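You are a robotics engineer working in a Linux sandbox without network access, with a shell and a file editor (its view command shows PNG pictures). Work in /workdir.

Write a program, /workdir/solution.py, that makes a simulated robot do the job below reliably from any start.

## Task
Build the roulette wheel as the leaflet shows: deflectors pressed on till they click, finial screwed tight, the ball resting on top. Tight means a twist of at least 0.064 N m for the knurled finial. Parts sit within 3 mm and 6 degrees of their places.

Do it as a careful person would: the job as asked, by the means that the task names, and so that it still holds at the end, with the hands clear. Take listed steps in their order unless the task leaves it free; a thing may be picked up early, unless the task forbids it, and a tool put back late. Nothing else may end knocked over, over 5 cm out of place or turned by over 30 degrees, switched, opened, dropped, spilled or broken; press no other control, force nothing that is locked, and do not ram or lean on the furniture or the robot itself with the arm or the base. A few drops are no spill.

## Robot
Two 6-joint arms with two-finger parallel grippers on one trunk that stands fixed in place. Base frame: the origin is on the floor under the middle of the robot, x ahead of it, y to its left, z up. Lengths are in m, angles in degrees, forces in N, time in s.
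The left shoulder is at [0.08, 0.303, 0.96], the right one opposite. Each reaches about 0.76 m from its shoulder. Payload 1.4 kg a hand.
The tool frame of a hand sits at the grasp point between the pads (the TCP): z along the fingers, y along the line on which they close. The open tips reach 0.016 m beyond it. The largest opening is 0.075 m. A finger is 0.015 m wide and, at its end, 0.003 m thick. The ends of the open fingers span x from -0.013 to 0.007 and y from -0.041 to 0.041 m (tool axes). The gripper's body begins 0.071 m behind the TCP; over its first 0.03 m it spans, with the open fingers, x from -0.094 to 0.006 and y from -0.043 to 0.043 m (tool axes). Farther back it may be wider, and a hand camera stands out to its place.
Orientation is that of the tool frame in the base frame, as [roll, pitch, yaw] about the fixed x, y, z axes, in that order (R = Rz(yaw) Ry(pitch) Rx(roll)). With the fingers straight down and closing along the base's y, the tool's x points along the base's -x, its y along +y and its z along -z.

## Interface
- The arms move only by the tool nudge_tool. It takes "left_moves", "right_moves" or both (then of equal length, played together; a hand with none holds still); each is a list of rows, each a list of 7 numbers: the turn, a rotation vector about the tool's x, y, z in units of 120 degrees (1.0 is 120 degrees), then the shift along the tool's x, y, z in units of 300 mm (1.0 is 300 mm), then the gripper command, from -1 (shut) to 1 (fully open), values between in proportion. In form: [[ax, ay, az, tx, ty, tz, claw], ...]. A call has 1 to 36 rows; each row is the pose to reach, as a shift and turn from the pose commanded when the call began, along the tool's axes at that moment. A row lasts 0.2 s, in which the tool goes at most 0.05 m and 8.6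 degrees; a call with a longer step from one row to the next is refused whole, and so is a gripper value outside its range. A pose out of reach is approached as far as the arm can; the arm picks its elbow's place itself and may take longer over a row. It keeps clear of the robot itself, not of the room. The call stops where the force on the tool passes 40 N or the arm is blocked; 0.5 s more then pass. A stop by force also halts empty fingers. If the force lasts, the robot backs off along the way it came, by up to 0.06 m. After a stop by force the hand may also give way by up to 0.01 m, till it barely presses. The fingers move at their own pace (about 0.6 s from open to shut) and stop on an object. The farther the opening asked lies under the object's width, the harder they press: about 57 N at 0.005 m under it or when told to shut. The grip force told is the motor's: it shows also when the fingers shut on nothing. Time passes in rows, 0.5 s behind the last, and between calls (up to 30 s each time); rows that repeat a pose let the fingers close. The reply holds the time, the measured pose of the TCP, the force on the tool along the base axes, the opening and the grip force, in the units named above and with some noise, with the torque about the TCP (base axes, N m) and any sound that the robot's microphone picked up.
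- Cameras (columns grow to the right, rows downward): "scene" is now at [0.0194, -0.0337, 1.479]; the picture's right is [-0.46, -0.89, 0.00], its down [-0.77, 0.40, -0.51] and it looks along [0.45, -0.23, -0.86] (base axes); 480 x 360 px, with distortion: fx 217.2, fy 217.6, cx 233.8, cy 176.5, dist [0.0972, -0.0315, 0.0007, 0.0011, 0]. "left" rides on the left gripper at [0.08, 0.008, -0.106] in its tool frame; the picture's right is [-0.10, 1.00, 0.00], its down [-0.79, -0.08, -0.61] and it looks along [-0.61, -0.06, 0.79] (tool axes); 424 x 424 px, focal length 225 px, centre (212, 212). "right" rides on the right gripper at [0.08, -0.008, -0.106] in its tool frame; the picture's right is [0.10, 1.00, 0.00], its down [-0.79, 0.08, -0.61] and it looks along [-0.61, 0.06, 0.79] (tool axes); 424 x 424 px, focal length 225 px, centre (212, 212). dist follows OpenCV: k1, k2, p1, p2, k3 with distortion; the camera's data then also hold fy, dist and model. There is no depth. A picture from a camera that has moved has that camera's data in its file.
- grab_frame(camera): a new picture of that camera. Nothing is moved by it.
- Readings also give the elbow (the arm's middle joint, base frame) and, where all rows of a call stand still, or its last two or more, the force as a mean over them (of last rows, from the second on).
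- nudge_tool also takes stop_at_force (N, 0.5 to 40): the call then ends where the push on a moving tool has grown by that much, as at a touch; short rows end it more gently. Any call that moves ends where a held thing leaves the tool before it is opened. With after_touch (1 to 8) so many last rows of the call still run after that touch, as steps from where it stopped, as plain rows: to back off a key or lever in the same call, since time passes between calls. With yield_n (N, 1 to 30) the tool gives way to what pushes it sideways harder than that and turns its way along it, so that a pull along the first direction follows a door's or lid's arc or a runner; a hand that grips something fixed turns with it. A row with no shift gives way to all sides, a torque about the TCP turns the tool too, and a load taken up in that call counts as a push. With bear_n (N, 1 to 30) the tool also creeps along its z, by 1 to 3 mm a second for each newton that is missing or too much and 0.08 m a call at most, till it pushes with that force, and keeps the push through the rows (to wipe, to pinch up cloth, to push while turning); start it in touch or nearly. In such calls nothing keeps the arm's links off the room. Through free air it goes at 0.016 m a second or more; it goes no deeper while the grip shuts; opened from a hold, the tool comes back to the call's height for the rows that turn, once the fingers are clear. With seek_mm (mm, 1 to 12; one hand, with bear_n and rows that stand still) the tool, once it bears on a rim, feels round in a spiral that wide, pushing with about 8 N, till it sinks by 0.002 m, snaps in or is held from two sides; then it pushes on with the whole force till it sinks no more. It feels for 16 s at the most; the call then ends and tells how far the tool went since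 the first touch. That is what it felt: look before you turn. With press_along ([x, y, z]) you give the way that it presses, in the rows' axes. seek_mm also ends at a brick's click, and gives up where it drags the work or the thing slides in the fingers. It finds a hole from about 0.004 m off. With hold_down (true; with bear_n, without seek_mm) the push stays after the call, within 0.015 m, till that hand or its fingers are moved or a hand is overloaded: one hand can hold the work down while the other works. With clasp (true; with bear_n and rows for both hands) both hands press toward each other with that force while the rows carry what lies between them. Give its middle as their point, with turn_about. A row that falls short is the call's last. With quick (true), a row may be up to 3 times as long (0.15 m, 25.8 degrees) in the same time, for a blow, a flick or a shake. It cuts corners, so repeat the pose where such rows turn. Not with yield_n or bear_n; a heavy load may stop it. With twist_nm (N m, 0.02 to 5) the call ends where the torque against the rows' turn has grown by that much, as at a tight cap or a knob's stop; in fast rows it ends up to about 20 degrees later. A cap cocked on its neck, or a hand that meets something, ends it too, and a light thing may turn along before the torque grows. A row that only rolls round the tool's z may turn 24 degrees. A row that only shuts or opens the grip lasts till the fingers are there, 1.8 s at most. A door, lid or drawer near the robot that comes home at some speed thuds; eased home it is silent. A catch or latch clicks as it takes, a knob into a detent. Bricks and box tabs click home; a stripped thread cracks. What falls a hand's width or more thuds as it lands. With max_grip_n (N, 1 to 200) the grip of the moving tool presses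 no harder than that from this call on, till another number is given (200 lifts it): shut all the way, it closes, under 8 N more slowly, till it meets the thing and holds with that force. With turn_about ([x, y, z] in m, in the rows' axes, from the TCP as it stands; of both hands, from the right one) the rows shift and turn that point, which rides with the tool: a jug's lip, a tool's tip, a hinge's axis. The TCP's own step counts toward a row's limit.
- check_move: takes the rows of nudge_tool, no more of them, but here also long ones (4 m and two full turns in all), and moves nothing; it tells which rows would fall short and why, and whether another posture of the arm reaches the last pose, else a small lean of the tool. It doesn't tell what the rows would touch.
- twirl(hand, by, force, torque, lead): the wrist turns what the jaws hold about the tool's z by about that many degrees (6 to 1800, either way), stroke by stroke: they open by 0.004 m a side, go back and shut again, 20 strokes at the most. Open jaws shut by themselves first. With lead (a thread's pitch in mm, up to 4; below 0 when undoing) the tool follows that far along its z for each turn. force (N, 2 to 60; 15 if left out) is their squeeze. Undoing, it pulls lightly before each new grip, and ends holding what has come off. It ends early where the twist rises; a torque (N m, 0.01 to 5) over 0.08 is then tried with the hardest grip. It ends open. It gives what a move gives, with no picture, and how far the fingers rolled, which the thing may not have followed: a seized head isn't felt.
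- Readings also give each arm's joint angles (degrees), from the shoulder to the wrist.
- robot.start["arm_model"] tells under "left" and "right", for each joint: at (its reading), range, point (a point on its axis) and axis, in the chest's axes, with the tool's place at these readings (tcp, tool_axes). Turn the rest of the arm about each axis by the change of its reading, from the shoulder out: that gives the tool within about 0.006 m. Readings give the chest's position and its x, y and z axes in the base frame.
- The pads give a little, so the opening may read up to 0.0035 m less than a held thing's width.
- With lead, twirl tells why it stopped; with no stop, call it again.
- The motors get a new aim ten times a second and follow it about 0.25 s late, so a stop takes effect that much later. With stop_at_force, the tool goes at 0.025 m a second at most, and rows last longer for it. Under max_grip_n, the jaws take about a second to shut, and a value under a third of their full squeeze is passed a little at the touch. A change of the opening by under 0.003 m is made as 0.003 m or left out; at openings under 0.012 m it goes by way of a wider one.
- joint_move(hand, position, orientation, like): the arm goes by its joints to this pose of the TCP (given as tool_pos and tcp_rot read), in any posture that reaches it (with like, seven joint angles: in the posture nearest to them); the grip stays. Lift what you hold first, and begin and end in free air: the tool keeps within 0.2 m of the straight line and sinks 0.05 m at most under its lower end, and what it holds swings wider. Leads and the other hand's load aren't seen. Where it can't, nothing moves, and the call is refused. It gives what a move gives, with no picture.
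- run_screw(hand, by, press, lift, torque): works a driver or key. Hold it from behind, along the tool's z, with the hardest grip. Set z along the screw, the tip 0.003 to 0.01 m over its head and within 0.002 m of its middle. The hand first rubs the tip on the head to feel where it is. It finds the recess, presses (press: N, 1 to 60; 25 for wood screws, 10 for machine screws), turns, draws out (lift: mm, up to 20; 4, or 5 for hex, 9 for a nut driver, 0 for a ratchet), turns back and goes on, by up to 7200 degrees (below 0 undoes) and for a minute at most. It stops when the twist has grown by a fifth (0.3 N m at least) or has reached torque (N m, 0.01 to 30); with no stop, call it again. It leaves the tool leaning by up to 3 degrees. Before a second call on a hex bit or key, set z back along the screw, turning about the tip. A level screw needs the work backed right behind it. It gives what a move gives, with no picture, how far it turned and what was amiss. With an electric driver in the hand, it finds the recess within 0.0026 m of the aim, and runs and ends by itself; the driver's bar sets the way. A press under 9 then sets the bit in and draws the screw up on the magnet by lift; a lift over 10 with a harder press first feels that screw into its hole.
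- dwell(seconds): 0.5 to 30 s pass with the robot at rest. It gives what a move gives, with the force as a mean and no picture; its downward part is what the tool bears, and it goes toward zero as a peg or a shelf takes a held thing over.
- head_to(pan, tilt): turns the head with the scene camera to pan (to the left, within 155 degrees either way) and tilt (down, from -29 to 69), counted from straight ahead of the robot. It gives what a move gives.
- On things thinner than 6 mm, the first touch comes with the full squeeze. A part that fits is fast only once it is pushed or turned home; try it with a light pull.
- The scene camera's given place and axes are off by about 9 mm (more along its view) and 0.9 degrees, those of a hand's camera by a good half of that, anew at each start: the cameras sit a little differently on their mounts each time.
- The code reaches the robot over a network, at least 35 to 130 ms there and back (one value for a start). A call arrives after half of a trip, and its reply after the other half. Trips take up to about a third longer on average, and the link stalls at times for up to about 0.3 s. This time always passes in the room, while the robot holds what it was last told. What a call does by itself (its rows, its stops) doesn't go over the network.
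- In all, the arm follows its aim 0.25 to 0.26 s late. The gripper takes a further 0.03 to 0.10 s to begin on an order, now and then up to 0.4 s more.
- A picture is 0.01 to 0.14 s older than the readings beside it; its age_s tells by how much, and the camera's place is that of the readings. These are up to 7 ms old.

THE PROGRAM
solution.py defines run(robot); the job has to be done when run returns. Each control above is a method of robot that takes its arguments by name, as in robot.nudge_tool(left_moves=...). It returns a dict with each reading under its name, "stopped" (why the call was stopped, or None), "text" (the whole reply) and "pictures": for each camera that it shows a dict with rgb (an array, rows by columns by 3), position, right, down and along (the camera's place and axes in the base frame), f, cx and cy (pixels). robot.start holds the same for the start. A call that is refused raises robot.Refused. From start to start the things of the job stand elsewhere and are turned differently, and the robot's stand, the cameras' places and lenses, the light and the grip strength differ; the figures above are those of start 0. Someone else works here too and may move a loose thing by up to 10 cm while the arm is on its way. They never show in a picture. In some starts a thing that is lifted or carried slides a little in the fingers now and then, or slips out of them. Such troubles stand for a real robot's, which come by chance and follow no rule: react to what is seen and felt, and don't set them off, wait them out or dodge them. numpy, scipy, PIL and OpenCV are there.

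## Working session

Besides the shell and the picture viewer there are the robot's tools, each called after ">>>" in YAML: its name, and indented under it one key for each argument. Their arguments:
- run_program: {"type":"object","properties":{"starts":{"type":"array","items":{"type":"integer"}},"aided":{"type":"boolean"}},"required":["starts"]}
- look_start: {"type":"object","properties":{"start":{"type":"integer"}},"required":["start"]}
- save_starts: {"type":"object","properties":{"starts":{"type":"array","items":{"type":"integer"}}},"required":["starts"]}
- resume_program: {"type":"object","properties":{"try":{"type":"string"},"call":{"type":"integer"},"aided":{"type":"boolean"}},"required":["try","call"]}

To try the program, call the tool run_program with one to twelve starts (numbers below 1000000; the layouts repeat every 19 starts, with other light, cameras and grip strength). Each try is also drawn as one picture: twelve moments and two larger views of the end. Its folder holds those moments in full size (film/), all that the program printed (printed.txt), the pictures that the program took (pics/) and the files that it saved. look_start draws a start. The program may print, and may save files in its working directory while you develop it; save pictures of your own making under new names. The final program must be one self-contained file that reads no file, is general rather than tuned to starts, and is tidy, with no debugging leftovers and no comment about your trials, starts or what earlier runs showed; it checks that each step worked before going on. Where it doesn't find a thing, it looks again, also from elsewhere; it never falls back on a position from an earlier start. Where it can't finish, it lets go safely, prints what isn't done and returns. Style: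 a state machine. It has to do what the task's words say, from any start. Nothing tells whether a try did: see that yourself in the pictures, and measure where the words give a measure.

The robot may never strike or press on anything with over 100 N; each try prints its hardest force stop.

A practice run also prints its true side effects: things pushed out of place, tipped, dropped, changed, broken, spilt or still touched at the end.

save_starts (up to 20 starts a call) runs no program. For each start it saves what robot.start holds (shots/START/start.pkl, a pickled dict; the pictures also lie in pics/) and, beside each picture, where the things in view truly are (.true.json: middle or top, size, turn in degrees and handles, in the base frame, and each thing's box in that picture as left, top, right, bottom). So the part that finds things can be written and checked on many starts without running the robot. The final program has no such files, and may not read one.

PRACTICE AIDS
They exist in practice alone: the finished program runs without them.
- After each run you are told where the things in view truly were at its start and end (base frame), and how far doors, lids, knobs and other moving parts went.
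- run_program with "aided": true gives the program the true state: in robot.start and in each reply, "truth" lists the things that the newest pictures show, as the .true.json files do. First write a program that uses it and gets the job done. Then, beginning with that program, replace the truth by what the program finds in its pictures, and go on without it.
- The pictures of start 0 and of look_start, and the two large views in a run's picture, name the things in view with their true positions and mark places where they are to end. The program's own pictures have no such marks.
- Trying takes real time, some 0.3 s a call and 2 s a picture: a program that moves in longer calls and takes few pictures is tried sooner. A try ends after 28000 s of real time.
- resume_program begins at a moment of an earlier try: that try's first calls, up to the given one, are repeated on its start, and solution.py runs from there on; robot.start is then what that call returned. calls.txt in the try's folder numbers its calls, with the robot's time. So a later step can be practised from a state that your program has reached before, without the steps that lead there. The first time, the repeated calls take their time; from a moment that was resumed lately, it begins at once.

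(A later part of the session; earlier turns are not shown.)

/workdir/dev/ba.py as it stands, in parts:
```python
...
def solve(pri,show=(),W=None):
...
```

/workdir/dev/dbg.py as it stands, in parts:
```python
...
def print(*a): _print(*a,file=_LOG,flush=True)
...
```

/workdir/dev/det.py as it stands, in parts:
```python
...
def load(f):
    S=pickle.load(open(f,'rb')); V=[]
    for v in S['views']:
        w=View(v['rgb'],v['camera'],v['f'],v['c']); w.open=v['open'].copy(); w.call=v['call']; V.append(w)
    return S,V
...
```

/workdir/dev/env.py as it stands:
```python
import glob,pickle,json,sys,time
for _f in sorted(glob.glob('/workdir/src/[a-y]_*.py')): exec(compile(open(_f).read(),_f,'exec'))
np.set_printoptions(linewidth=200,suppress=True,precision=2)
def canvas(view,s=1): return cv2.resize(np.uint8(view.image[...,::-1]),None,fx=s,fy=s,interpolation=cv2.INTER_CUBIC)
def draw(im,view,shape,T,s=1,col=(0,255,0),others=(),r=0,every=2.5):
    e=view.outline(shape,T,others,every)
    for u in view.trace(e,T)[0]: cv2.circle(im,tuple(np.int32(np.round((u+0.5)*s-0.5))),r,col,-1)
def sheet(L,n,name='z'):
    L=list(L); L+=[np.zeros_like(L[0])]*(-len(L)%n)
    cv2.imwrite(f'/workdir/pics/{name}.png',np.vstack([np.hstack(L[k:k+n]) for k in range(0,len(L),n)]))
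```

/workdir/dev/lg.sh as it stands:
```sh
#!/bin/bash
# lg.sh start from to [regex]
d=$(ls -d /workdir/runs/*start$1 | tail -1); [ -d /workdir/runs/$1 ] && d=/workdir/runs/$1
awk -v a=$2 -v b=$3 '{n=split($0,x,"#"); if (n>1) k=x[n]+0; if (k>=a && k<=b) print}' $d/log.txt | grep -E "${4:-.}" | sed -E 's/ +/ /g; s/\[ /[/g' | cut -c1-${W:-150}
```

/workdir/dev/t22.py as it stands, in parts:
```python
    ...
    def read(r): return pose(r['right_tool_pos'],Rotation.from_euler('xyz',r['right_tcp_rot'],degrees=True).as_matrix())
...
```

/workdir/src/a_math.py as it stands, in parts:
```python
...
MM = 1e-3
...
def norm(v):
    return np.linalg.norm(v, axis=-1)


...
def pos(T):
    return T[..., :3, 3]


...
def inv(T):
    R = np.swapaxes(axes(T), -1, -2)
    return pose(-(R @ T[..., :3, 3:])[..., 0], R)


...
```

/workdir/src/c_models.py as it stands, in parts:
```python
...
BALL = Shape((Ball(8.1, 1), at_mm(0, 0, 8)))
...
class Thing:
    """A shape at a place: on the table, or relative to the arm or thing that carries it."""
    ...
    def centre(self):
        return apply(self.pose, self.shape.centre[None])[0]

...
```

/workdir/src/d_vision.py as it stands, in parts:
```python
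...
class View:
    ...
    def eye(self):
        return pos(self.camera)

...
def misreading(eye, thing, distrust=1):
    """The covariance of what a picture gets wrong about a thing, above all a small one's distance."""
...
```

View /workdir/runs/044_start44/film.png

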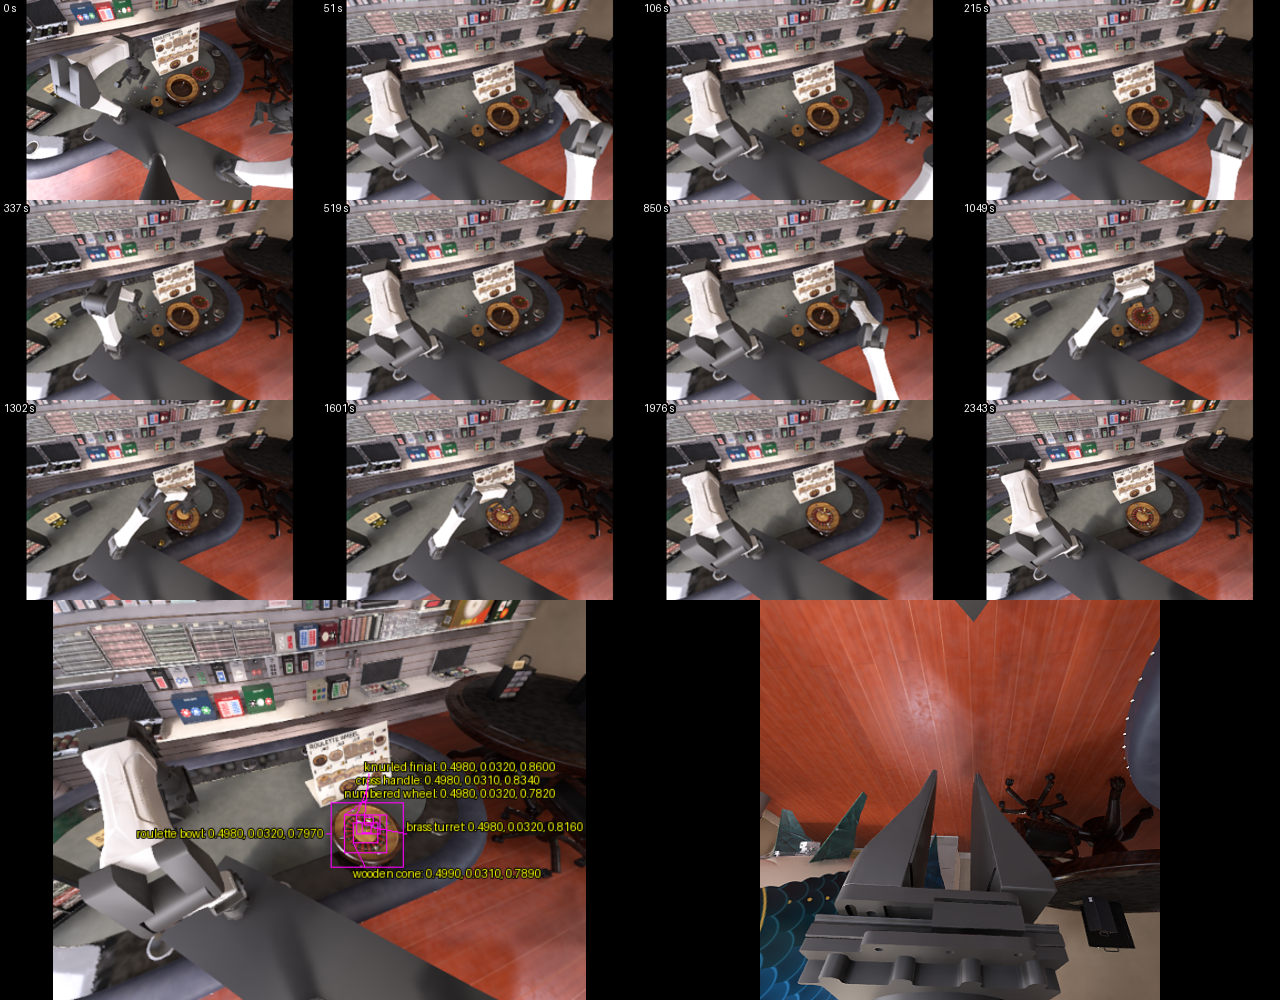

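```bash
cd /workdir && W=170 dev/lg.sh 44 1101 1150; cat dev/ov.py | head -40
```

```text
STATE VERIFY 2 1248.80 cpu 160 #1101
see bowl 1.54 124 1.53 [0.45 -0.34 0.11 0.13 -0.14 -0.05] #1102
height finial 0.65 -0.50 #1102
 TRUTH knurled finial [0. 0. 125.] yaw 112.0 tilt 0
STATE CHOOSE 1 1248.80 cpu 161 #1102
carry ball 1.70 right 25.00 seat [0. 0. 0.13] #1102
STATE PICK 1 1248.80 cpu 161 #1102
see ball 1.61 28 8.56 [-7.19 -0.48 8.55 -0.36 -0.27 0.21] #1107
settled [-1.42 0.08 -0.6 -0.03 0.1 0.02] #1108
see ball 1.61 32 9.34 [-6.3 -2.69 7.45 0. -0.02 -0. ] #1109
settled [-0.36 0.51 -0.57 -0.05 0.22 0.04] #1110
see ball 1.61 35 14.27 [-6.58 -2.61 6.64 -0.19 0.17 0.01] #1111
settled [0.01 -0.09 -0.86 -0.01 -0.07 0.08] #1115
see ball 1.60 35 8.46 [-6.77 -2.75 5.15 -0.03 -0.09 0. ] #1116
gripped 14.10 54.20 [0.06 0.14 0.59 0.02 -0.15 0.08] #1117
STATE FIT 1 1897.10 cpu 162 #1118
held 1.17 14 [-1.24 0.25 -0.41 0.03 0.01 -0.2 ] #1122
see bowl 1.45 121 1.26 [-1.26 -0.16 -0.46 0.01 0.11 -0.01] #1122
aligned 12.00 [-0.12 -0.33 0.04 0.04 0. -0.13] #1124
held 1.26 14 [-0.99 0.2 -0.32 0.03 0.01 -0.17] #1125
see bowl 1.53 117 2.90 [0.52 -0.95 0.56 -0.01 -0.08 -0.18] #1125
aligned 4.00 [0.03 -0.04 -0.06 0.02 -0.08 0.01] #1129
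held 1.11 14 [-1.72 0.21 -0.58 0.02 -0. -0.15] #1130
see bowl 1.53 115 0.94 [-0.47 0.38 0. 0.01 0. 0.04] #1130
aligned 4.00 [-0.25 0.16 -0.67 0.16 -0.15 -0.19] #1135
lower -3.00 [0.51 0.7 -1.78] [0.1 1. -0.3] None #1136
STATE VERIFY 1 1918.50 cpu 162 #1139
see bowl 1.50 113 0.55 [-0.58 0.4 -0.19 -0.04 0.07 0.06] #1140
height ball 0.38 -4.00 #1140
see bowl 1.42 113 0.72 [-0.13 0.75 0.41 -0.03 -0.02 0.06] #1142
height ball 0.40 -4.00 #1142
see bowl 1.58 114 1.69 [-0.72 0.27 0.71 -0.08 0.08 0.08] #1144
height ball 0.50 -4.00 #1144
 TRUTH ball bearing [0. 0. 25.] yaw 102.0 tilt 0
VERIFY: the ball is not at its seat
STATE RECOVER 1 1924.90 cpu 163 #1144
STATE CHOOSE 1 1926.00 cpu 163 #1145
STATE SEARCH 1 1926.00 cpu 163 #1145
STATE CHOOSE 1 1926.00 cpu 163 #1145
STATE SEARCH 1 1926.00 cpu 163 #1145
STATE SURVEY 1 1926.00 cpu 163 #1145
see bowl 1.27 96 0.73 [0.95 -0.87 0.34 -0.01 -0.01 -0.09] #1147
scan right [0.62 -0.17 0.74] 1012 #1147
see bowl 1.12 68 2.27 [1.1 -1.15 0.97 -0.04 0.09 -0.14] #1149
scan right [0.38 -0.19 0.74] 857 #1149
"""ov.py run size call[:name][@] ... : overlay sheet; red prior, green found; size>0 zooms on the thing (half width px)"""
exec(open('/workdir/dev/env.py').read())
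import os
r=sys.argv[1]; d=sorted(glob.glob(f'/workdir/runs/*_start{r}'))[-1] if r.isdigit() else f'/workdir/runs/{r}'
start,log,marks=pickle.load(open(d+'/log.pkl','rb'))
if os.path.exists(d+'/marks.pkl'): marks=pickle.load(open(d+'/marks.pkl','rb'))
half=int(sys.argv[2]); L=[]; S=400
for a in sys.argv[3:]:
    bare=a.endswith('@'); a=a.rstrip('@'); n,_,name=a.partition(':'); n=int(n)
    while log[n-1][0]!='grab_frame': n-=1
    p=list(log[n-1][2]['pictures'].values())[0]; M=[m for m in marks or [] if m[0]==n and name in m[1]]
    c=np.array([212.,212]); h=212
    if half:
        h=half; c=np.array([218.,180])
        if M:
            v=View(p['rgb'],M[0][2],p['f'],(p['cx']-.5,p['cy']-.5)); sh=BOWL if M[0][1]=='bowl' else KINDS[M[0][1]].shape
            if M[0][1]!='bowl': c=v.project(apply(M[0][4],sh.centre[None]))[0]
    s=S/2/h; A=np.array([[-s,0,S/2+s*c[0]],[0,-s,S/2+s*c[1]]])
    im=cv2.warpAffine(np.uint8(255*(p['rgb'][...,::-1]/255)**0.8),A,(S,S),flags=cv2.INTER_CUBIC)
    for m in [] if bare else M:
        v=View(p['rgb'],m[2],p['f'],(p['cx']-.5,p['cy']-.5)); sh=BOWL if m[1]=='bowl' else KINDS[m[1]].shape
        for T,col in ((m[3],(0,0,255)),(m[4],(0,255,0))):
            for u in v.trace(v.outline(sh,T),T)[0]@A[:,:2].T+A[:,2]: cv2.circle(im,tuple(np.int32(np.round(u))),1 if s>2 else 0,col,-1)
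    cv2.putText(im,f'{n} '+' '.join(f'{m[1][:4]}{m[5]:.2f}' for m in M),(3,15),0,0.5,(0,255,255)); L.append(im)
sheet(L,min(4,len(L)))
```

```bash
cd /workdir && python3 dev/ov.py 44 70 1107:ball 1116:ball 1122:ball 1130:ball 1140@ 1142@ 1144@ 1102@ && W=170 dev/lg.sh 44 419 421
```

```text
see bearing 1.11 126 0.71 [0.47 -0.87 0.51 -0.11 -0.19 -0.07] #419
see ball 1.55 22 61.52 [-7.22 -1.13 9.42 -5.58 -1.16 0.19] #419
STATE CHOOSE 8 782.70 cpu 103 #419
carry ball inf None None table None #419
STATE INSPECT 8 782.70 cpu 103 #419
see ball 1.61 27 9.61 [-6.89 0.04 8.75 -0.72 -0.22 0.16] #421
see bearing 1.08 132 6.75 [0.22 -1.55 -1.3 0.06 0.02 -0.11] #421
STATE CHOOSE 8 785.00 cpu 103 #421
carry bearing 1.49 right 25.00 seat [0. 0. 0.02] #421
STATE PICK 8 785.00 cpu 104 #421
```

View /workdir/pics/z.png

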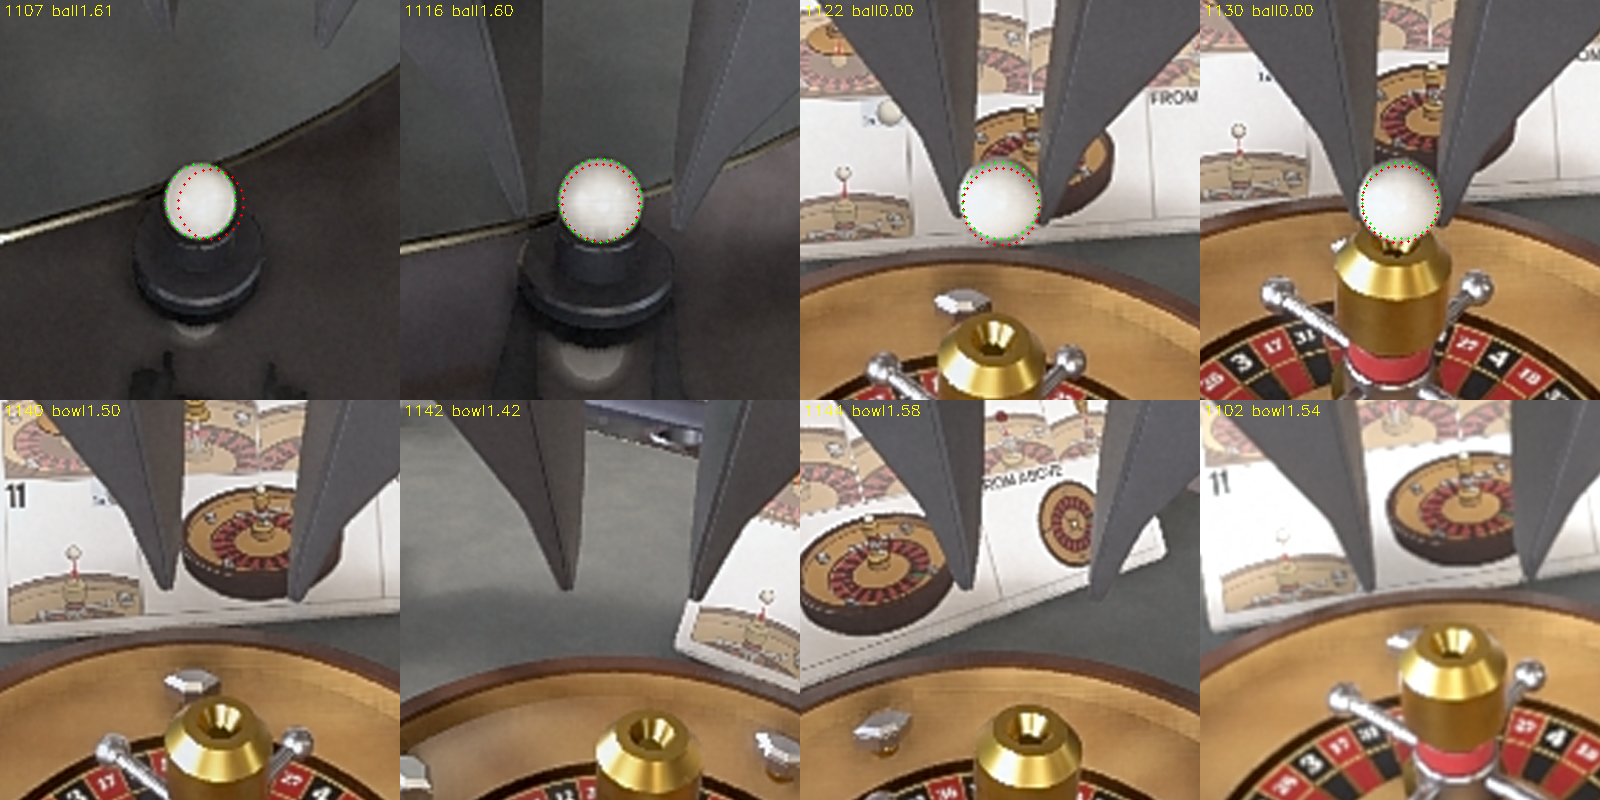

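```bash
cd /workdir && cat > dev/t_ball.py <<'E'
exec(open('/workdir/dev/env.py').read())
import os
for d in sorted(glob.glob('/workdir/runs/0[34]*')):
    if not os.path.exists(d+'/log.pkl'): continue
    try: start,log,marks=pickle.load(open(d+'/log.pkl','rb'))
    except Exception as e: continue
    M=[m for m in marks or [] if m[1]=='ball' and m[5]>1.15 and m[4][2,3]<0.77]
    if len(M)<3: continue
    I=np.zeros((3,3)); b=np.zeros(3); zs=[]; raw=[]
    for m in M:
        t=Thing(BALL,m[4]); C=misreading(pos(m[2]),t)[:3,:3]+np.eye(3)*(1.0*MM)**2
        W=np.linalg.inv(C); I+=W; b+=W@t.centre; zs.append(np.linalg.solve(I,b)[2]-0.753); raw.append((norm(pos(m[2])-t.centre),t.centre[2]-0.753,m[3][2,3]-0.745))
    print(os.path.basename(d),'z',np.round(np.array(zs)*1e3,1)[-8:],'raw',' '.join(f'{a:.2f}:{z*1e3:.0f}' for a,z,p in raw[-8:]),'prior',round(raw[-1][2]*1e3))
E
OMP_NUM_THREADS=1 python3 dev/t_ball.py 2>&1 | cut -c1-170
```

```text
035_start0 z [4.8 0.8 1.8 1.3] raw 0.25:5 0.34:3 0.17:3 0.20:1 prior 0
035_start1 z [ 4.7  0.1 -0. ] raw 0.36:5 0.25:7 0.18:4 prior 0
035_start12 z [ 1.8  0.6  0.2 -0.2] raw 0.25:2 0.32:-4 0.21:1 0.17:1 prior 0
035_start14 z [ 3.5 -0.8 -0.   0.2  0.2] raw 0.23:4 0.30:-5 0.37:-5 0.18:3 0.19:1 prior 0
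035_start5 z [1.4 1.5 1.2 1.2 1.3 1.3 1.2 1. ] raw 0.23:8 0.26:6 0.36:5 0.24:6 0.25:8 0.23:8 0.35:3 0.24:6 prior 0
036_start0 z [4.6 2.4 1.5 1. ] raw 0.25:5 0.18:2 0.16:2 0.18:1 prior 0
036_start11 z [4.2 2.6 1.7 3.1] raw 0.26:4 0.18:3 0.19:3 0.19:2 prior 0
036_start14 z [-0.1 -0.3 -0.4 -0.4 -0.3 -0.3 -0.2 -0.2] raw 0.38:-6 0.23:3 0.24:4 0.18:2 0.18:1 0.16:1 0.15:-0 0.14:0 prior 0
036_start15 z [-0.4  0.4 -0.3 -0.7 -0.5 -0.7 -1.  -0.7] raw 0.18:0 0.23:2 0.27:1 0.24:2 0.24:3 0.25:2 0.25:2 0.23:3 prior 0
036_start5 z [0.8 0.7 0.5 0.5 0.5 0.6 0.6 0.6] raw 0.25:8 0.25:8 0.29:8 0.25:7 0.25:9 0.24:9 0.25:8 0.24:8 prior 0
036_start8 z [ 0.4 -0.1  0.2  0.1 -0.1  0.1  0.3  0.2] raw 0.20:0 0.28:0 0.24:1 0.38:-3 0.28:-2 0.25:-0 0.17:-0 0.20:-0 prior 0
037_start0 z [2.6 1.1 1.1] raw 0.28:3 0.18:2 0.17:2 prior 0
037_start1 z [ 7.8 -0.3  0. ] raw 0.25:8 0.39:5 0.18:5 prior 0
037_start11 z [-0.8 -0.3 -0.2 -0.4 -0.4 -0.6 -0.5 -0.5] raw 0.25:4 0.28:3 0.26:4 0.23:5 0.33:-6 0.25:5 0.26:4 0.23:6 prior 0
037_start15 z [ 0.3  0.  -0.3 -0.1 -0.1 -0.2 -0.2 -0.2] raw 0.18:1 0.26:3 0.24:4 0.27:3 0.23:4 0.26:2 0.23:3 0.18:1 prior 0
037_start5 z [0.6 0.6 0.3 0.3 0.4 0.4 0.5 0.3] raw 0.25:8 0.23:7 0.24:6 0.43:5 0.25:7 0.38:6 0.23:8 0.24:6 prior 0
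037_start8 z [ 0.1  1.3  0.2  0.7 -0.6 -0.3] raw 0.23:0 0.29:-0 0.30:-3 0.20:0 0.16:0 0.20:-1 prior 0
040_start0 z [1.3 1.2 1.1 1.1 1.3 1.4 0.9 1. ] raw 0.36:4 0.36:3 0.36:3 0.22:3 0.26:2 0.22:3 0.21:2 0.26:2 prior 0
042_start1 z [ 3.5  0.8  1.2 -0.4  0.4  1.1  1.1 -0.3] raw 0.27:8 0.35:5 0.17:5 0.17:3 0.18:3 0.18:4 0.18:3 0.17:2 prior 0
042_start11 z [1.6 1.5 1.6 1.5 1.5 1.5 1.4 1.3] raw 0.20:2 0.20:3 0.19:2 0.18:3 0.17:2 0.14:2 0.13:1 0.13:1 prior 0
042_start13 z [ 0.  -0.3 -0.5 -0.3 -0.4 -0.5 -0.6 -0.7] raw 0.20:-0 0.20:-1 0.35:-3 0.24:0 0.49:-3 0.25:-1 0.20:1 0.16:-4 prior 0
042_start5 z [ 0.1 -0.2 -0.2 -0.1  0.2  0.3  0.4  0.5] raw 0.17:4 0.17:1 0.19:2 0.18:4 0.17:4 0.15:2 0.14:1 0.13:1 prior 0
042_start6 z [ 0.1 -0.1 -0.2 -0.3 -0.3 -0.1 -0.4 -0.3] raw 0.16:1 0.36:-2 0.25:0 0.29:-2 0.16:0 0.39:-0 0.40:-2 0.23:-1 prior 0
042_start7 z [-0.8 -0.7 -0.6 -0.6 -0.6 -0.5 -0.5 -0.4] raw 0.27:1 0.43:-3 0.24:-1 0.30:-1 0.22:0 0.31:-1 0.24:0 0.24:-1 prior 0
044_start39 z [ 0.3 -1.8 -1.6 -1.5 -0.9 -0.8 -0.6 -0.2] raw 0.30:-3 0.49:-7 0.18:0 0.18:-0 0.19:-0 0.16:-0 0.15:-1 0.14:0 prior 0
044_start44 z [-0.8 -0.7 -0.8 -0.9 -0.9 -1.2 -1.6 -2.1] raw 0.17:-0 0.18:1 0.25:-4 0.31:-2 0.16:-1 0.14:-2 0.13:-3 0.13:-4 prior -10
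044_start45 z [-0.3 -0.2 -0.   0.2  0.3  6.5  6.6  4.8] raw 0.18:0 0.18:1 0.16:-0 0.15:1 0.15:0 0.17:-8 0.18:-9 0.16:-9 prior -10
044_start51 z [ 7.5  6.1  4.9  9.2 11.7 12.5 12.1 11.5] raw 0.16:-10 0.15:-11 0.15:-10 0.18:-8 0.17:-8 0.16:-11 0.15:-11 0.15:-11 prior -10
```

```bash
cd /workdir && python3 dev/ov.py 44 0 1140@ 1142@ 1144@ 1147@
```

```text
(no output)
```

View /workdir/pics/z.png

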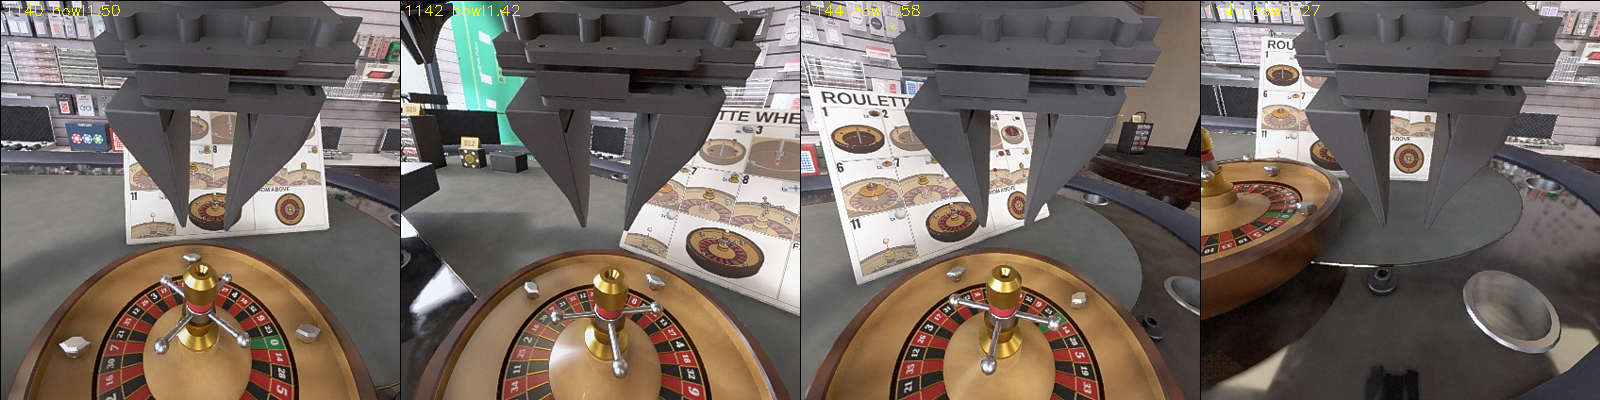

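```bash
cd /workdir && python3 - <<'E'
import pickle
s,log,m=pickle.load(open('runs/044_start44/log.pkl','rb'))
for i in range(1135,len(log)):
    n,kw,r,_=log[i]
    if r.get('heard'): print(i+1,r['heard'])
    if n=='grab_frame':
        t=[x for x in r.get('truth') or [] if x['name']=='roulette ball']
        if t: print(i+1,t[0]['centre'],t[0].get('box'))
E
```

```text
1149 [0.443, -0.027, 0.783] None
1152 [0.443, -0.027, 0.783] None
1155 [0.443, -0.027, 0.783] None
1157 [0.443, -0.027, 0.783] None
1192 [0.443, -0.027, 0.783] None
1202 [0.443, -0.027, 0.783] None
1205 [0.443, -0.027, 0.783] None
1207 [0.443, -0.027, 0.783] None
1209 [0.443, -0.027, 0.783] None
1221 [0.443, -0.027, 0.783] None
1224 [0.443, -0.027, 0.783] None
1226 [0.443, -0.027, 0.783] None
1229 [0.443, -0.027, 0.783] None
1232 [0.443, -0.027, 0.783] None
1235 [0.443, -0.027, 0.783] None
1261 [0.443, -0.027, 0.783] None
1264 [0.443, -0.027, 0.783] None
1266 [0.443, -0.027, 0.783] None
1268 [0.443, -0.027, 0.783] None
1271 [0.443, -0.027, 0.783] None
1273 [0.443, -0.027, 0.783] None
1275 [0.443, -0.027, 0.783] None
1297 [0.443, -0.027, 0.783] None
```

```bash
cd /workdir && W=160 dev/lg.sh 44 486 604 'held|aligned|dab|rests|lower|wriggle|centre|blocked|TRUTH|height|FIT|VERI'
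```

```text
STATE FIT 7 861.90 cpu 110 #486
held 0.71 286 [0.45 -0.15 1.57 0. -1.2 -0.05] #490
aligned 106.00 [0.99 -0.03 1.62 0.21 -0.2 0.04] #495
held 0.68 286 [0.5 -0.15 1.54 0.01 -1.15 -0.19] #496
held 0.65 287 [0.54 -0.15 1.64 0.01 -1.17 -0.28] #505
dab 0 [-1.1 0.11 86.68] [-0. 0. 0.] [-0.4 -1.1 -1.6] #505
rests [-1.1 0.11 86.68] #505
held 0.64 287 [0.53 -0.16 1.65 0.01 -1.19 -0.28] #506
wriggle 76.00 [0.77 1.07 82.64] [-1.6 -1.5 0.3] #514
lower 67.64 [2.52 2.36 81.74] [-3.4 -1.4 3.2] None #515
lower 86.00 [3.45 0.89 87.02] [-3.9 -2.2 -2.9] None #517
lower 86.00 [-2.62 0.2 89.17] [2.4 1.3 -1.9] None #518
lower 86.00 [0.93 4.01 87.16] [-1.8 -2.5 -2.5] None #519
lower 86.00 [-0.47 -1.96 88.21] [0.8 2.1 -2.8] None #520
centre [0.32 0.78 0. ] #520
wriggle 76.00 [0.87 0.63 82.56] [0.5 0.5 1.4] #525
lower 67.56 [3.38 2.43 80.67] [-2.2 -1.6 3. ] None #526
lower 86.00 [3.72 -0.67 83.54] [-3.3 -2. -1.7] None #533
lower 86.00 [-1.96 -0.3 86.62] [2.9 1.3 -2.4] None #534
lower 86.00 [-0.82 2.85 83.92] [-1.6 -2.4 -2.1] None #535
lower 86.00 [-0.92 -1.91 85.64] [2. 2.2 -2.3] None #536
centre [0. -0.01 0. ] #536
wriggle 76.00 [2.94 0.09 82.7 ] [-2.4 -3. 0.4] #544
lower 67.70 [4.65 1. 81.3 ] [-0.5 -0.2 2.9] None #545
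held 0.36 291 [2.49 0.35 0.2 0. 1.89 -0.05] #546
wriggle 76.00 [1.99 2.16 81.24] [0.4 -1.2 0.3] #549
lower 66.24 [3.54 2.02 80.05] [-3.2 -3.4 3.2] None #550
lower 86.00 [3.3 -1.01 85.34] [-0.8 -0.8 -1.1] None #558
lower 86.00 [-1.99 0.49 87.86] [2.4 2.1 -2.3] None #559
lower 86.00 [-1.28 4.17 85.13] [-1.8 -3.2 -2.1] None #560
lower 86.00 [-0.99 -1.36 86.2 ] [1.8 2.3 -2.7] None #561
centre [-0.24 0.57 0. ] #561
wriggle 76.00 [1.25 1.01 81.09] [-1.3 -1.5 0.3] #569
lower 66.09 [3.91 2.31 79.89] [-2.5 -1.4 2.8] None #570
lower 86.00 [3.1 -1. 84.72] [-1.7 -1.4 -1.9] None #578
lower 86.00 [-2.48 -0.58 87.33] [4.5 1.5 -3.1] None #579
lower 86.00 [-2.74 1.63 85.6 ] [-0.3 -1.9 -2.4] None #580
lower 86.00 [-1.93 -2.5 87.02] [2.7 3.6 -3.2] None #581
centre [-1.01 -0.61 0. ] #581
wriggle 76.00 [2.23 0.58 81.73] [-1.4 -0.7 0.5] #589
lower 66.73 [4.74 2.93 80.76] [-1.2 -1.2 2.9] None #590
held 0.36 275 [-4.43 0.3 -1.12 0.07 0.27 -1.22] #591
blocked [6.86 5.81 4.13 3.95] [1.6 1.5 -1.4] #594
FIT: something is in the way of the right hand
STATE VERIFY 7 1004.80 cpu 113 #598
height wheel 0.48 35.50 #599
height wheel 0.83 -0.50 #602
height wheel 0.81 0.00 #604
 TRUTH numbered wheel [0. 0. 47.] yaw 7.0 tilt 0
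VERIFY: the wheel is not at its seat
```

```bash
cd /workdir && W=120 dev/lg.sh 44 826 907 'held|aligned|dab|lower|wriggle|centre|blocked|TRUTH|height|FIT|VERI' | cut -c1-90; grep -n "carry wheel" runs/044_start51/log.txt
```

```text
STATE FIT 4 1248.80 cpu 146 #826
held 0.63 138 [-3.39 0.07 -0.87 0.25 0.23 0.28] #830
aligned 43.00 [0.59 0.35 -1.4 0.14 -0.17 0.14] #832
held 0.61 136 [-3.27 0.11 -0.74 0.14 0.3 0.14] #833
held 0.60 139 [-2.91 0.19 -0.55 -0.06 0.14 0.48] #842
dab 0 [0.93 -0.38 29.31] [0. 0. 0.] [0. -0.5 -0.1] #842
lower 36.00 [-1.17 1.65 37.85] [-3.2 1.9 -1.6] snap None #843
held 0.65 141 [-3.68 0.19 -0.77 0.21 -0. 0.65] #852
dab 1 [0.74 0.58 26.66] [0. 0. 0.] [-0.3 0.2 0.3] #852
held 0.63 141 [-3.66 0.29 -0.76 0.25 0.18 0.74] #853
wriggle 13.00 [0.85 0.02 22.01] [1. 0.4 3.5] #861
lower 7.01 [0.32 -0.16 21.41] [-3.4 2.1 5.4] snap None #862
lower 23.00 [0.93 0.25 21.34] [-6.4 3.4 0.8] snap None #864
lower 23.00 [-2.49 0.64 21.08] [2.3 0. -0.3] snap None #865
lower 23.00 [-0.97 3.82 21.51] [0.5 -1.3 -0.8] snap None #866
lower 23.00 [-1.19 0.3 20.63] [-1.8 3. 1.3] snap None #867
centre [-0.93 1.25 0. ] #867
wriggle 13.00 [0.82 -1.35 21.89] [-0.2 -0.3 2.4] #875
lower 6.89 [0.69 -1.22 21.64] [0.2 0. 7.4] snap None #876
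lower 23.00 [2.22 0.82 21.34] [-3.8 1.7 0.8] snap None #880
lower 23.00 [-1.11 0.32 18.11] [2.4 -0.8 0. ] snap None #881
lower 23.00 [0.02 1.73 18.79] [1. -1.4 -0.9] snap None #882
lower 23.00 [-0.56 -1.57 21.13] [-1.7 1.4 1.6] snap None #883
centre [0.14 0.32 0. ] #883
wriggle 13.00 [-1.05 0.23 14.55] [-1.1 0.1 -1. ] #887
lower -0.45 [-0.44 0.46 2.77] [-0.7 0.5 0.8] snap None #888
lower -4.00 [-0.44 0.36 2.57] [-1.7 0. 1.8] snap None #889
lower -8.00 [-0.27 0.64 2.71] [0.5 0.4 3.8] snap None #890
lower -8.00 [-0.55 -0.25 2.52] [-1.4 2.8 1.7] snap None #891
lower -4.00 [-0.47 -0.12 2.68] [-2.5 1. 0.2] snap None #892
lower -10.00 [-0.18 0.45 2.52] [-0.1 -0.4 4.5] snap None #893
lower -10.00 [-0.46 0.12 2.79] [-0.8 -0.1 4.1] snap None #894
lower -4.00 [-0.41 0.15 2.89] [-5.5 4. 0.8] snap None #895
lower -12.00 [-0.43 0.05 2.46] [0.5 -0.2 5.5] snap None #896
lower -12.00 [-0.26 0.1 2.51] [-2. 2.1 4.2] snap None #897
lower -4.00 [-0.17 -0.05 3.22] [1.8 -0.4 1. ] snap None #898
lower -12.00 [-0.55 0.17 2.04] [-5.1 3.2 3.9] snap None #899
lower -12.00 [-0.15 0.21 2.51] [-2.7 0.6 3.1] snap None #900
lower -4.00 [-0.38 -0.17 3.3 ] [2. -1.7 1.5] snap None #901
lower -12.00 [-0.44 0.22 2.37] [0. 0.7 5.3] snap None #902
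lower -12.00 [0.05 0.4 2.41] [-3.4 1.6 5.1] snap None #903
FIT: the cross sticks on the spindle
STATE VERIFY 4 1248.80 cpu 149 #907
368:carry wheel inf None None table None #354
412:carry wheel 27.21 right 61.00 table [ 0.73 -0.17  0.73] #406
426:carry wheel 5.23 right 49.00 seat [0.   0.   0.03] #428
430:carry wheel 5.01 right 49.00 seat [0.   0.   0.03] #431
488:carry wheel 4.67 left 33.00 seat [0.   0.   0.03] #501
```

```bash
cd /workdir && W=120 dev/lg.sh 51 354 520 'carry|gripped|down|held|aligned|dab|lower|wriggle|centre|blocked|TRUTH|height|FIT|VERI' | cut -c1-100; grep -n "carry fini" runs/044_start51/log.txt
```

```text
height bearing 0.95 1.50 #354
 TRUTH ball bearing [0. 0. 25.] yaw 106.0 tilt 0
carry wheel inf None None table None #354
carry ball 1.77 right 29.00 table [0.63 -0.23 0.73] #357
carry ball 1.77 right 29.00 table [0.6 -0.21 0.73] #359
gripped 13.90 52.20 [-2.27 -0.85 -1.62 0.12 -0.13 0.16] #371
held 1.49 11 [0.67 0.03 0.19 0. -0.01 -0.02] #373
down [1.27 -0.76 -0.46 -0.13 -0.31 -0.03] [0.3 -0.8 1.8] #377
down [2.93 -0.43 -1.11 -0.02 -0.79 -0.06] [-5.6 -2. 3.8] #378
carry ball 1.50 right 21.00 table [0.55 -0.18 0.73] #381
carry ball 1.65 right 25.00 table [0.63 -0.26 0.73] #383
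gripped 13.90 51.90 [0.86 -0.17 0.84 -0.19 0.18 -0.08] #397
held 1.44 12 [-1.4 0.07 -0.44 0.01 0.01 -0.05] #399
down [1.27 0.36 -0.11 -0.14 -0.26 0.03] [0. 0.3 0.7] #402
down [2.17 0.77 -1.03 -0.01 -0.54 0.06] [-1.1 1.2 3.2] #403
carry wheel 27.21 right 61.00 table [0.73 -0.17 0.73] #406
gripped 21.70 52.30 [-3.96 -0.98 -0.5 0.15 -0.48 -0.19] #420
held 0.66 259 [5.06 0.21 1.65 -0. -0.97 0.09] #422
down [0.63 0.4 0.87 0.18 -0.39 0.04] [-0.4 -0.3 -0.2] #425
carry wheel 5.23 right 49.00 seat [0. 0. 0.03] #428
carry wheel 5.01 right 49.00 seat [0. 0. 0.03] #431
gripped 23.20 52.20 [0.62 -0.1 -0.57 -0.06 0.05 -0.08] #444
STATE FIT 7 689.80 cpu 94 #445
held 0.59 263 [-0.1 0.37 0.1 -0.01 -1.25 0.13] #448
aligned 106.00 [-1.17 0.18 0.84 -0.06 -0.15 -0.05] #449
held 0.67 264 [-0.06 0.36 0.13 -0. -1.23 0.02] #450
held 0.68 263 [0.05 0.39 0.15 0.01 -1.2 -0.17] #454
dab 0 [-1.02 -1.12 85.46] [-0. 0. 0.] [-0.3 -0.8 -1.1] #454
held 0.67 264 [0.12 0.38 0.17 0.01 -1.15 -0.16] #455
wriggle 76.00 [0.86 2.48 82.81] [0.2 -0.6 0.1] #459
lower 67.81 [3. 2.39 81.46] [1.5 -0.7 1.7] snap None #460
lower 86.00 [4.47 0.12 88.99] [-4. -2.2 -1.6] snap None #462
lower 86.00 [-1. 1.33 90.18] [2. 1.1 -2.7] snap None #463
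lower 86.00 [1.23 4.55 90.65] [-1.9 -3. -1.6] snap None #464
lower 86.00 [0.82 -1.52 87.72] [1.6 2. -2.5] snap None #465
centre [1.38 1.12 0. ] #465
wriggle 76.00 [-0.01 0.85 75.59] [0.5 0.1 -1.7] #473
lower 60.59 [-0.17 1.05 71.92] [-2.8 -3. 4.7] snap None #474
lower 58.59 [-0.65 0.71 71.08] [-7.1 -3.7 1.5] snap None #475
lower 58.59 [-0.29 0.36 69.12] [-1.7 -1.2 1.8] snap None #476
lower 54.12 [-0.24 0.68 67.92] [-5.8 -3.9 5.9] snap None #477
lower 50.12 [-0.98 0.96 67.05] [-5.6 -5.1 3.1] snap None #478
lower 50.12 [-0.46 0.28 64.55] [-5. -4. 6.3] snap None #479
lower 49.55 [-0.56 0.28 64.55] [-5.5 -2.8 6.2] snap None #480
lower 43.55 [-1.37 1.18 62.18] [-8.6 -4.7 4.2] snap None #481
lower 43.55 [-0.6 0.09 60.95] [-7.7 -5.2 7.4] snap None #482
lower 45.95 [-0.89 0.38 61.44] [-3. -2.3 3.3] snap None #483
lower 37.95 [-1.45 1.13 55.7 ] [-5.3 -3.3 3.7] snap None #484
lower 37.95 [-1.09 -0.11 48.65] [-2.8 -1.8 1.7] snap None #485
lower 33.65 [-1.57 -0.44 39.61] [-2.7 -2. -0.2] snap None #486
lower 25.65 [-0.86 -0.9 23.85] [-2.3 -1.5 -2.9] snap None #487
lower 25.65 [-0.28 -1.81 21.98] [-0.6 0. -0.8] snap None #488
lower 6.98 [-1.01 -0.93 6.06] [-0.1 -0.1 -1. ] snap None #489
lower -4.00 [-1.09 -0.87 -0.04] [-3.1 -3. 4. ] snap None #490
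STATE VERIFY 7 771.60 cpu 96 #493
height wheel 0.97 0.50 #494
height wheel 0.82 0.00 #498
height wheel 0.70 -0.50 #500
 TRUTH numbered wheel [0. 0. 47.] yaw 11.0 tilt 0
VERIFY: the wheel is not at its seat
carry wheel 4.67 left 33.00 seat [0. 0. 0.03] #501
gripped 23.20 51.10 [0.07 0.06 -0.62 -0.02 -0.13 0.01] #514
STATE FIT 7 789.30 cpu 99 #514
lower -0.50 [1.04 1.35 -1.02] [-3.3 1.6 0.1] snap None #515
lower -0.50 [0.5 0.59 -0.23] [-0.9 0. -0.2] snap None #516
lower -4.00 [0.39 0.64 -0.75] [-2.4 1.9 1.1] snap None #517
STATE VERIFY 7 789.30 cpu 99 #520
643:carry finial 5.17 left 33.00 seat [0.   0.   0.11] #687
647:carry finial 5.17 left 33.00 seat [0.   0.   0.11] #690
705:carry finial 10.01 right 33.00 seat [0.   0.   0.11] #851
```

```bash
cd /workdir && W=120 dev/lg.sh 45 680 1000 'carry|gripped|down|held|blocked|PICK:|DOWN:|found|see wheel' | awk '!/see wheel/ || (++n%4==0)' | cut -c1-100 | head -80
```

```text
carry wheel inf None None table None #686
carry wheel 26.05 right 57.00 table [0.76 -0.16 0.73] #689
see wheel 0.68 282 1.24 [0.39 0.33 0.56 -0.08 -0.11 0.03] #696
gripped 23.40 50.10 [-0.39 0.39 -0.31 0.23 -0.02 0.21] #699
held 0.68 242 [0.25 0.18 0.18 -0. -1.12 0.02] #701
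down [1.63 0.97 4.23 -0.01 -0.65 -0.2 ] [1.1 -0.3 -1.7] #705
carry wheel 26.83 right 61.00 table [0.75 -0.21 0.73] #708
carry ball 1.77 right 29.00 table [0.62 -0.22 0.73] #710
carry ball 1.77 right 29.00 table [0.6 -0.21 0.73] #712
gripped 14.00 50.40 [-0.17 2.95 -1.3 -0.42 0.13 -0.29] #724
held 1.17 13 [-0.08 0.15 -0.07 0.02 0. -0.15] #726
down [-0.99 -0.42 -0.22 -0.1 0.01 0.07] [-2.5 -0.1 2.6] #729
down [-0.68 -0.46 -0.69 0.17 0.27 0.12] [-5.9 -0.1 4.3] #730
carry wheel 26.24 right 57.00 table [0.72 -0.21 0.73] #733
see wheel 0.68 236 2.04 [0.14 -0.05 -0.29 0.02 -0.26 -0. ] #737
gripped 23.10 50.20 [-2.7 0.09 -0.17 -0.01 -0.57 -0.12] #747
held 0.66 287 [0.52 0.03 0.68 0. -1.82 0. ] #749
down [2.64 0.74 3.1 0.18 -0.98 -0.18] [-4.1 -0.7 -0.2] #752
carry wheel 26.36 right 57.00 table [0.77 -0.15 0.73] #755
see wheel 0.71 299 21.20 [-5.14 -0.31 1.05 0.28 1.1 -0.05] #757
carry wheel 26.00 right 57.00 table [0.75 -0.15 0.73] #757
see wheel 0.73 315 16.10 [-0.56 1.04 0.01 0.15 0.54 0.08] #767
gripped 23.10 50.10 [1.67 0.92 -1.03 0.12 0.32 0.34] #768
 STOPPED stopped in row 7 (right hand): the held thing left the tool; the commanded pose call 769
PICK: the wheel slipped out of the fingers
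see wheel 0.74 207 9.76 [0.11 2.52 2.37 0.1 0.28 0.12] #778
found wheel [0.72 -0.21 0.75] 0.47 #784
carry wheel inf None None table None #784
carry wheel 25.58 right 53.00 table [0.75 -0.16 0.73] #786
see wheel 0.70 316 9.12 [0.55 -0.37 0.83 -0. 0.33 -0. ] #793
gripped 23.40 50.00 [-1.16 0.49 -1.4 -0.29 0.14 -0.33] #799
held 0.75 240 [0. -0.05 -0.02 0. 0.13 -0.05] #801
down [1.26 -0.55 0.37 0.02 -0.54 0.05] [6. 1.1 -0.8] #804
carry wheel 26.15 right 57.00 table [0.75 -0.21 0.73] #807
carry wheel 26.23 right 61.00 table [0.71 -0.19 0.73] #809
see wheel 0.59 319 6.39 [1.11 0.82 0.84 -0.13 0.15 0.01] #814
gripped 21.70 50.80 [-3.07 -0.91 0.42 -0.5 -0.3 -0.62] #823
held 0.61 256 [0.64 -0.17 0.58 0.01 -0.96 -0.48] #825
down [3.53 1.06 5.78 0.18 -1.18 -0.18] [-0.5 -1.6 0.2] #828
carry wheel 26.26 right 57.00 table [0.77 -0.18 0.73] #831
carry ball 1.42 right 17.00 table [0.56 -0.17 0.73] #833
carry wheel 25.66 right 57.00 table [0.75 -0.13 0.73] #835
see wheel 0.70 238 21.62 [-3.07 -0.2 1.36 0.07 0.69 0.01] #838
gripped 21.70 49.70 [0.21 -1.24 -0.27 -0.1 0.18 -0.12] #845
held 0.70 287 [-0.4 0.11 0.11 0.01 -0.71 -0.22] #847
down [0.76 -0.46 0.58 0.03 -0.24 -0.06] [4.1 1.1 -2.6] #850
carry wheel 26.21 right 57.00 table [0.76 -0.18 0.73] #853
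see wheel 0.68 294 4.31 [-3.7 -2.39 0.72 0.02 -0.44 -0.06] #855
carry wheel 25.88 right 57.00 table [0.76 -0.17 0.73] #855
see wheel 0.68 319 0.35 [0.26 0.21 0.3 -0.02 -0.06 0.01] #870
gripped 23.10 50.50 [-0.42 -0.14 0.35 0.02 -0.26 0.08] #871
held 0.71 289 [-0.2 0.29 0.13 -0. -1.44 0. ] #873
down [0.61 -0.28 0.89 0.2 -0.35 -0.11] [-2.5 -0.4 -0.6] #876
carry wheel 25.37 right 57.00 table [0.76 -0.13 0.73] #879
carry wheel 25.30 right 53.00 table [0.71 -0.19 0.73] #881
see wheel 0.72 313 3.66 [-0. 0.13 0.48 -0.07 -0.32 0.01] #888
gripped 23.40 49.50 [-1.59 1.32 -1.91 0.41 0.33 -0.04] #891
held 0.69 247 [0.15 -0.06 0.14 0.02 -0.7 -0.41] #893
down [1.43 0.63 0.59 0.13 -0.35 0.13] [-1.9 -0.5 -1.7] #896
carry wheel 25.02 right 53.00 table [0.74 -0.16 0.73] #899
carry wheel 25.54 right 53.00 table [0.76 -0.14 0.73] #901
see wheel 0.64 314 2.72 [0.39 0.4 -0.09 -0.17 0.17 0.04] #906
gripped 23.40 50.00 [0.2 -0.1 -0.38 -0.32 0. -0.19] #912
held 0.75 267 [0.02 0.24 -0.06 0. -0.19 -0.05] #914
down [1.1 -0.04 0.78 0.09 -0.32 0.23] [-2.7 -0.1 -0.8] #917
carry wheel 26.01 right 61.00 table [0.71 -0.19 0.73] #920
carry wheel 26.07 right 57.00 table [0.76 -0.2 0.73] #922
see wheel 0.66 215 8.83 [-1.06 0.01 -0.95 0.08 -0.43 0.01] #925
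gripped 21.70 49.70 [0.21 -0.65 0.25 0.4 -0.25 0.19] #934
held 0.69 287 [-0.38 0.26 0.35 0.01 -1.05 -0.24] #936
 STOPPED stopped in row 5 (right hand): the held thing left the tool; the commanded pose call 937
SET_DOWN: the wheel slipped out of the fingers
see wheel 0.71 276 1.92 [-0.06 0. -0.04 -0.03 -0.31 -0.01] #945
found wheel [0.75 -0.19 0.75] 0.18 #951
carry wheel inf None None table None #951
see wheel 0.64 295 3.23 [1.24 2.52 1.54 -0.03 -0.34 0.15] #953
carry wheel 26.73 right 61.00 table [0.79 -0.17 0.73] #953
see wheel 0.69 281 2.08 [-0.14 -0.19 0.41 0.12 -0.15 -0.01] #965
gripped 21.70 49.80 [0.07 -0.58 -0.66 -0.45 0.16 -0.01] #966
held 0.65 257 [-0.06 0.04 0.3 0. -1.11 -0.14] #968
```

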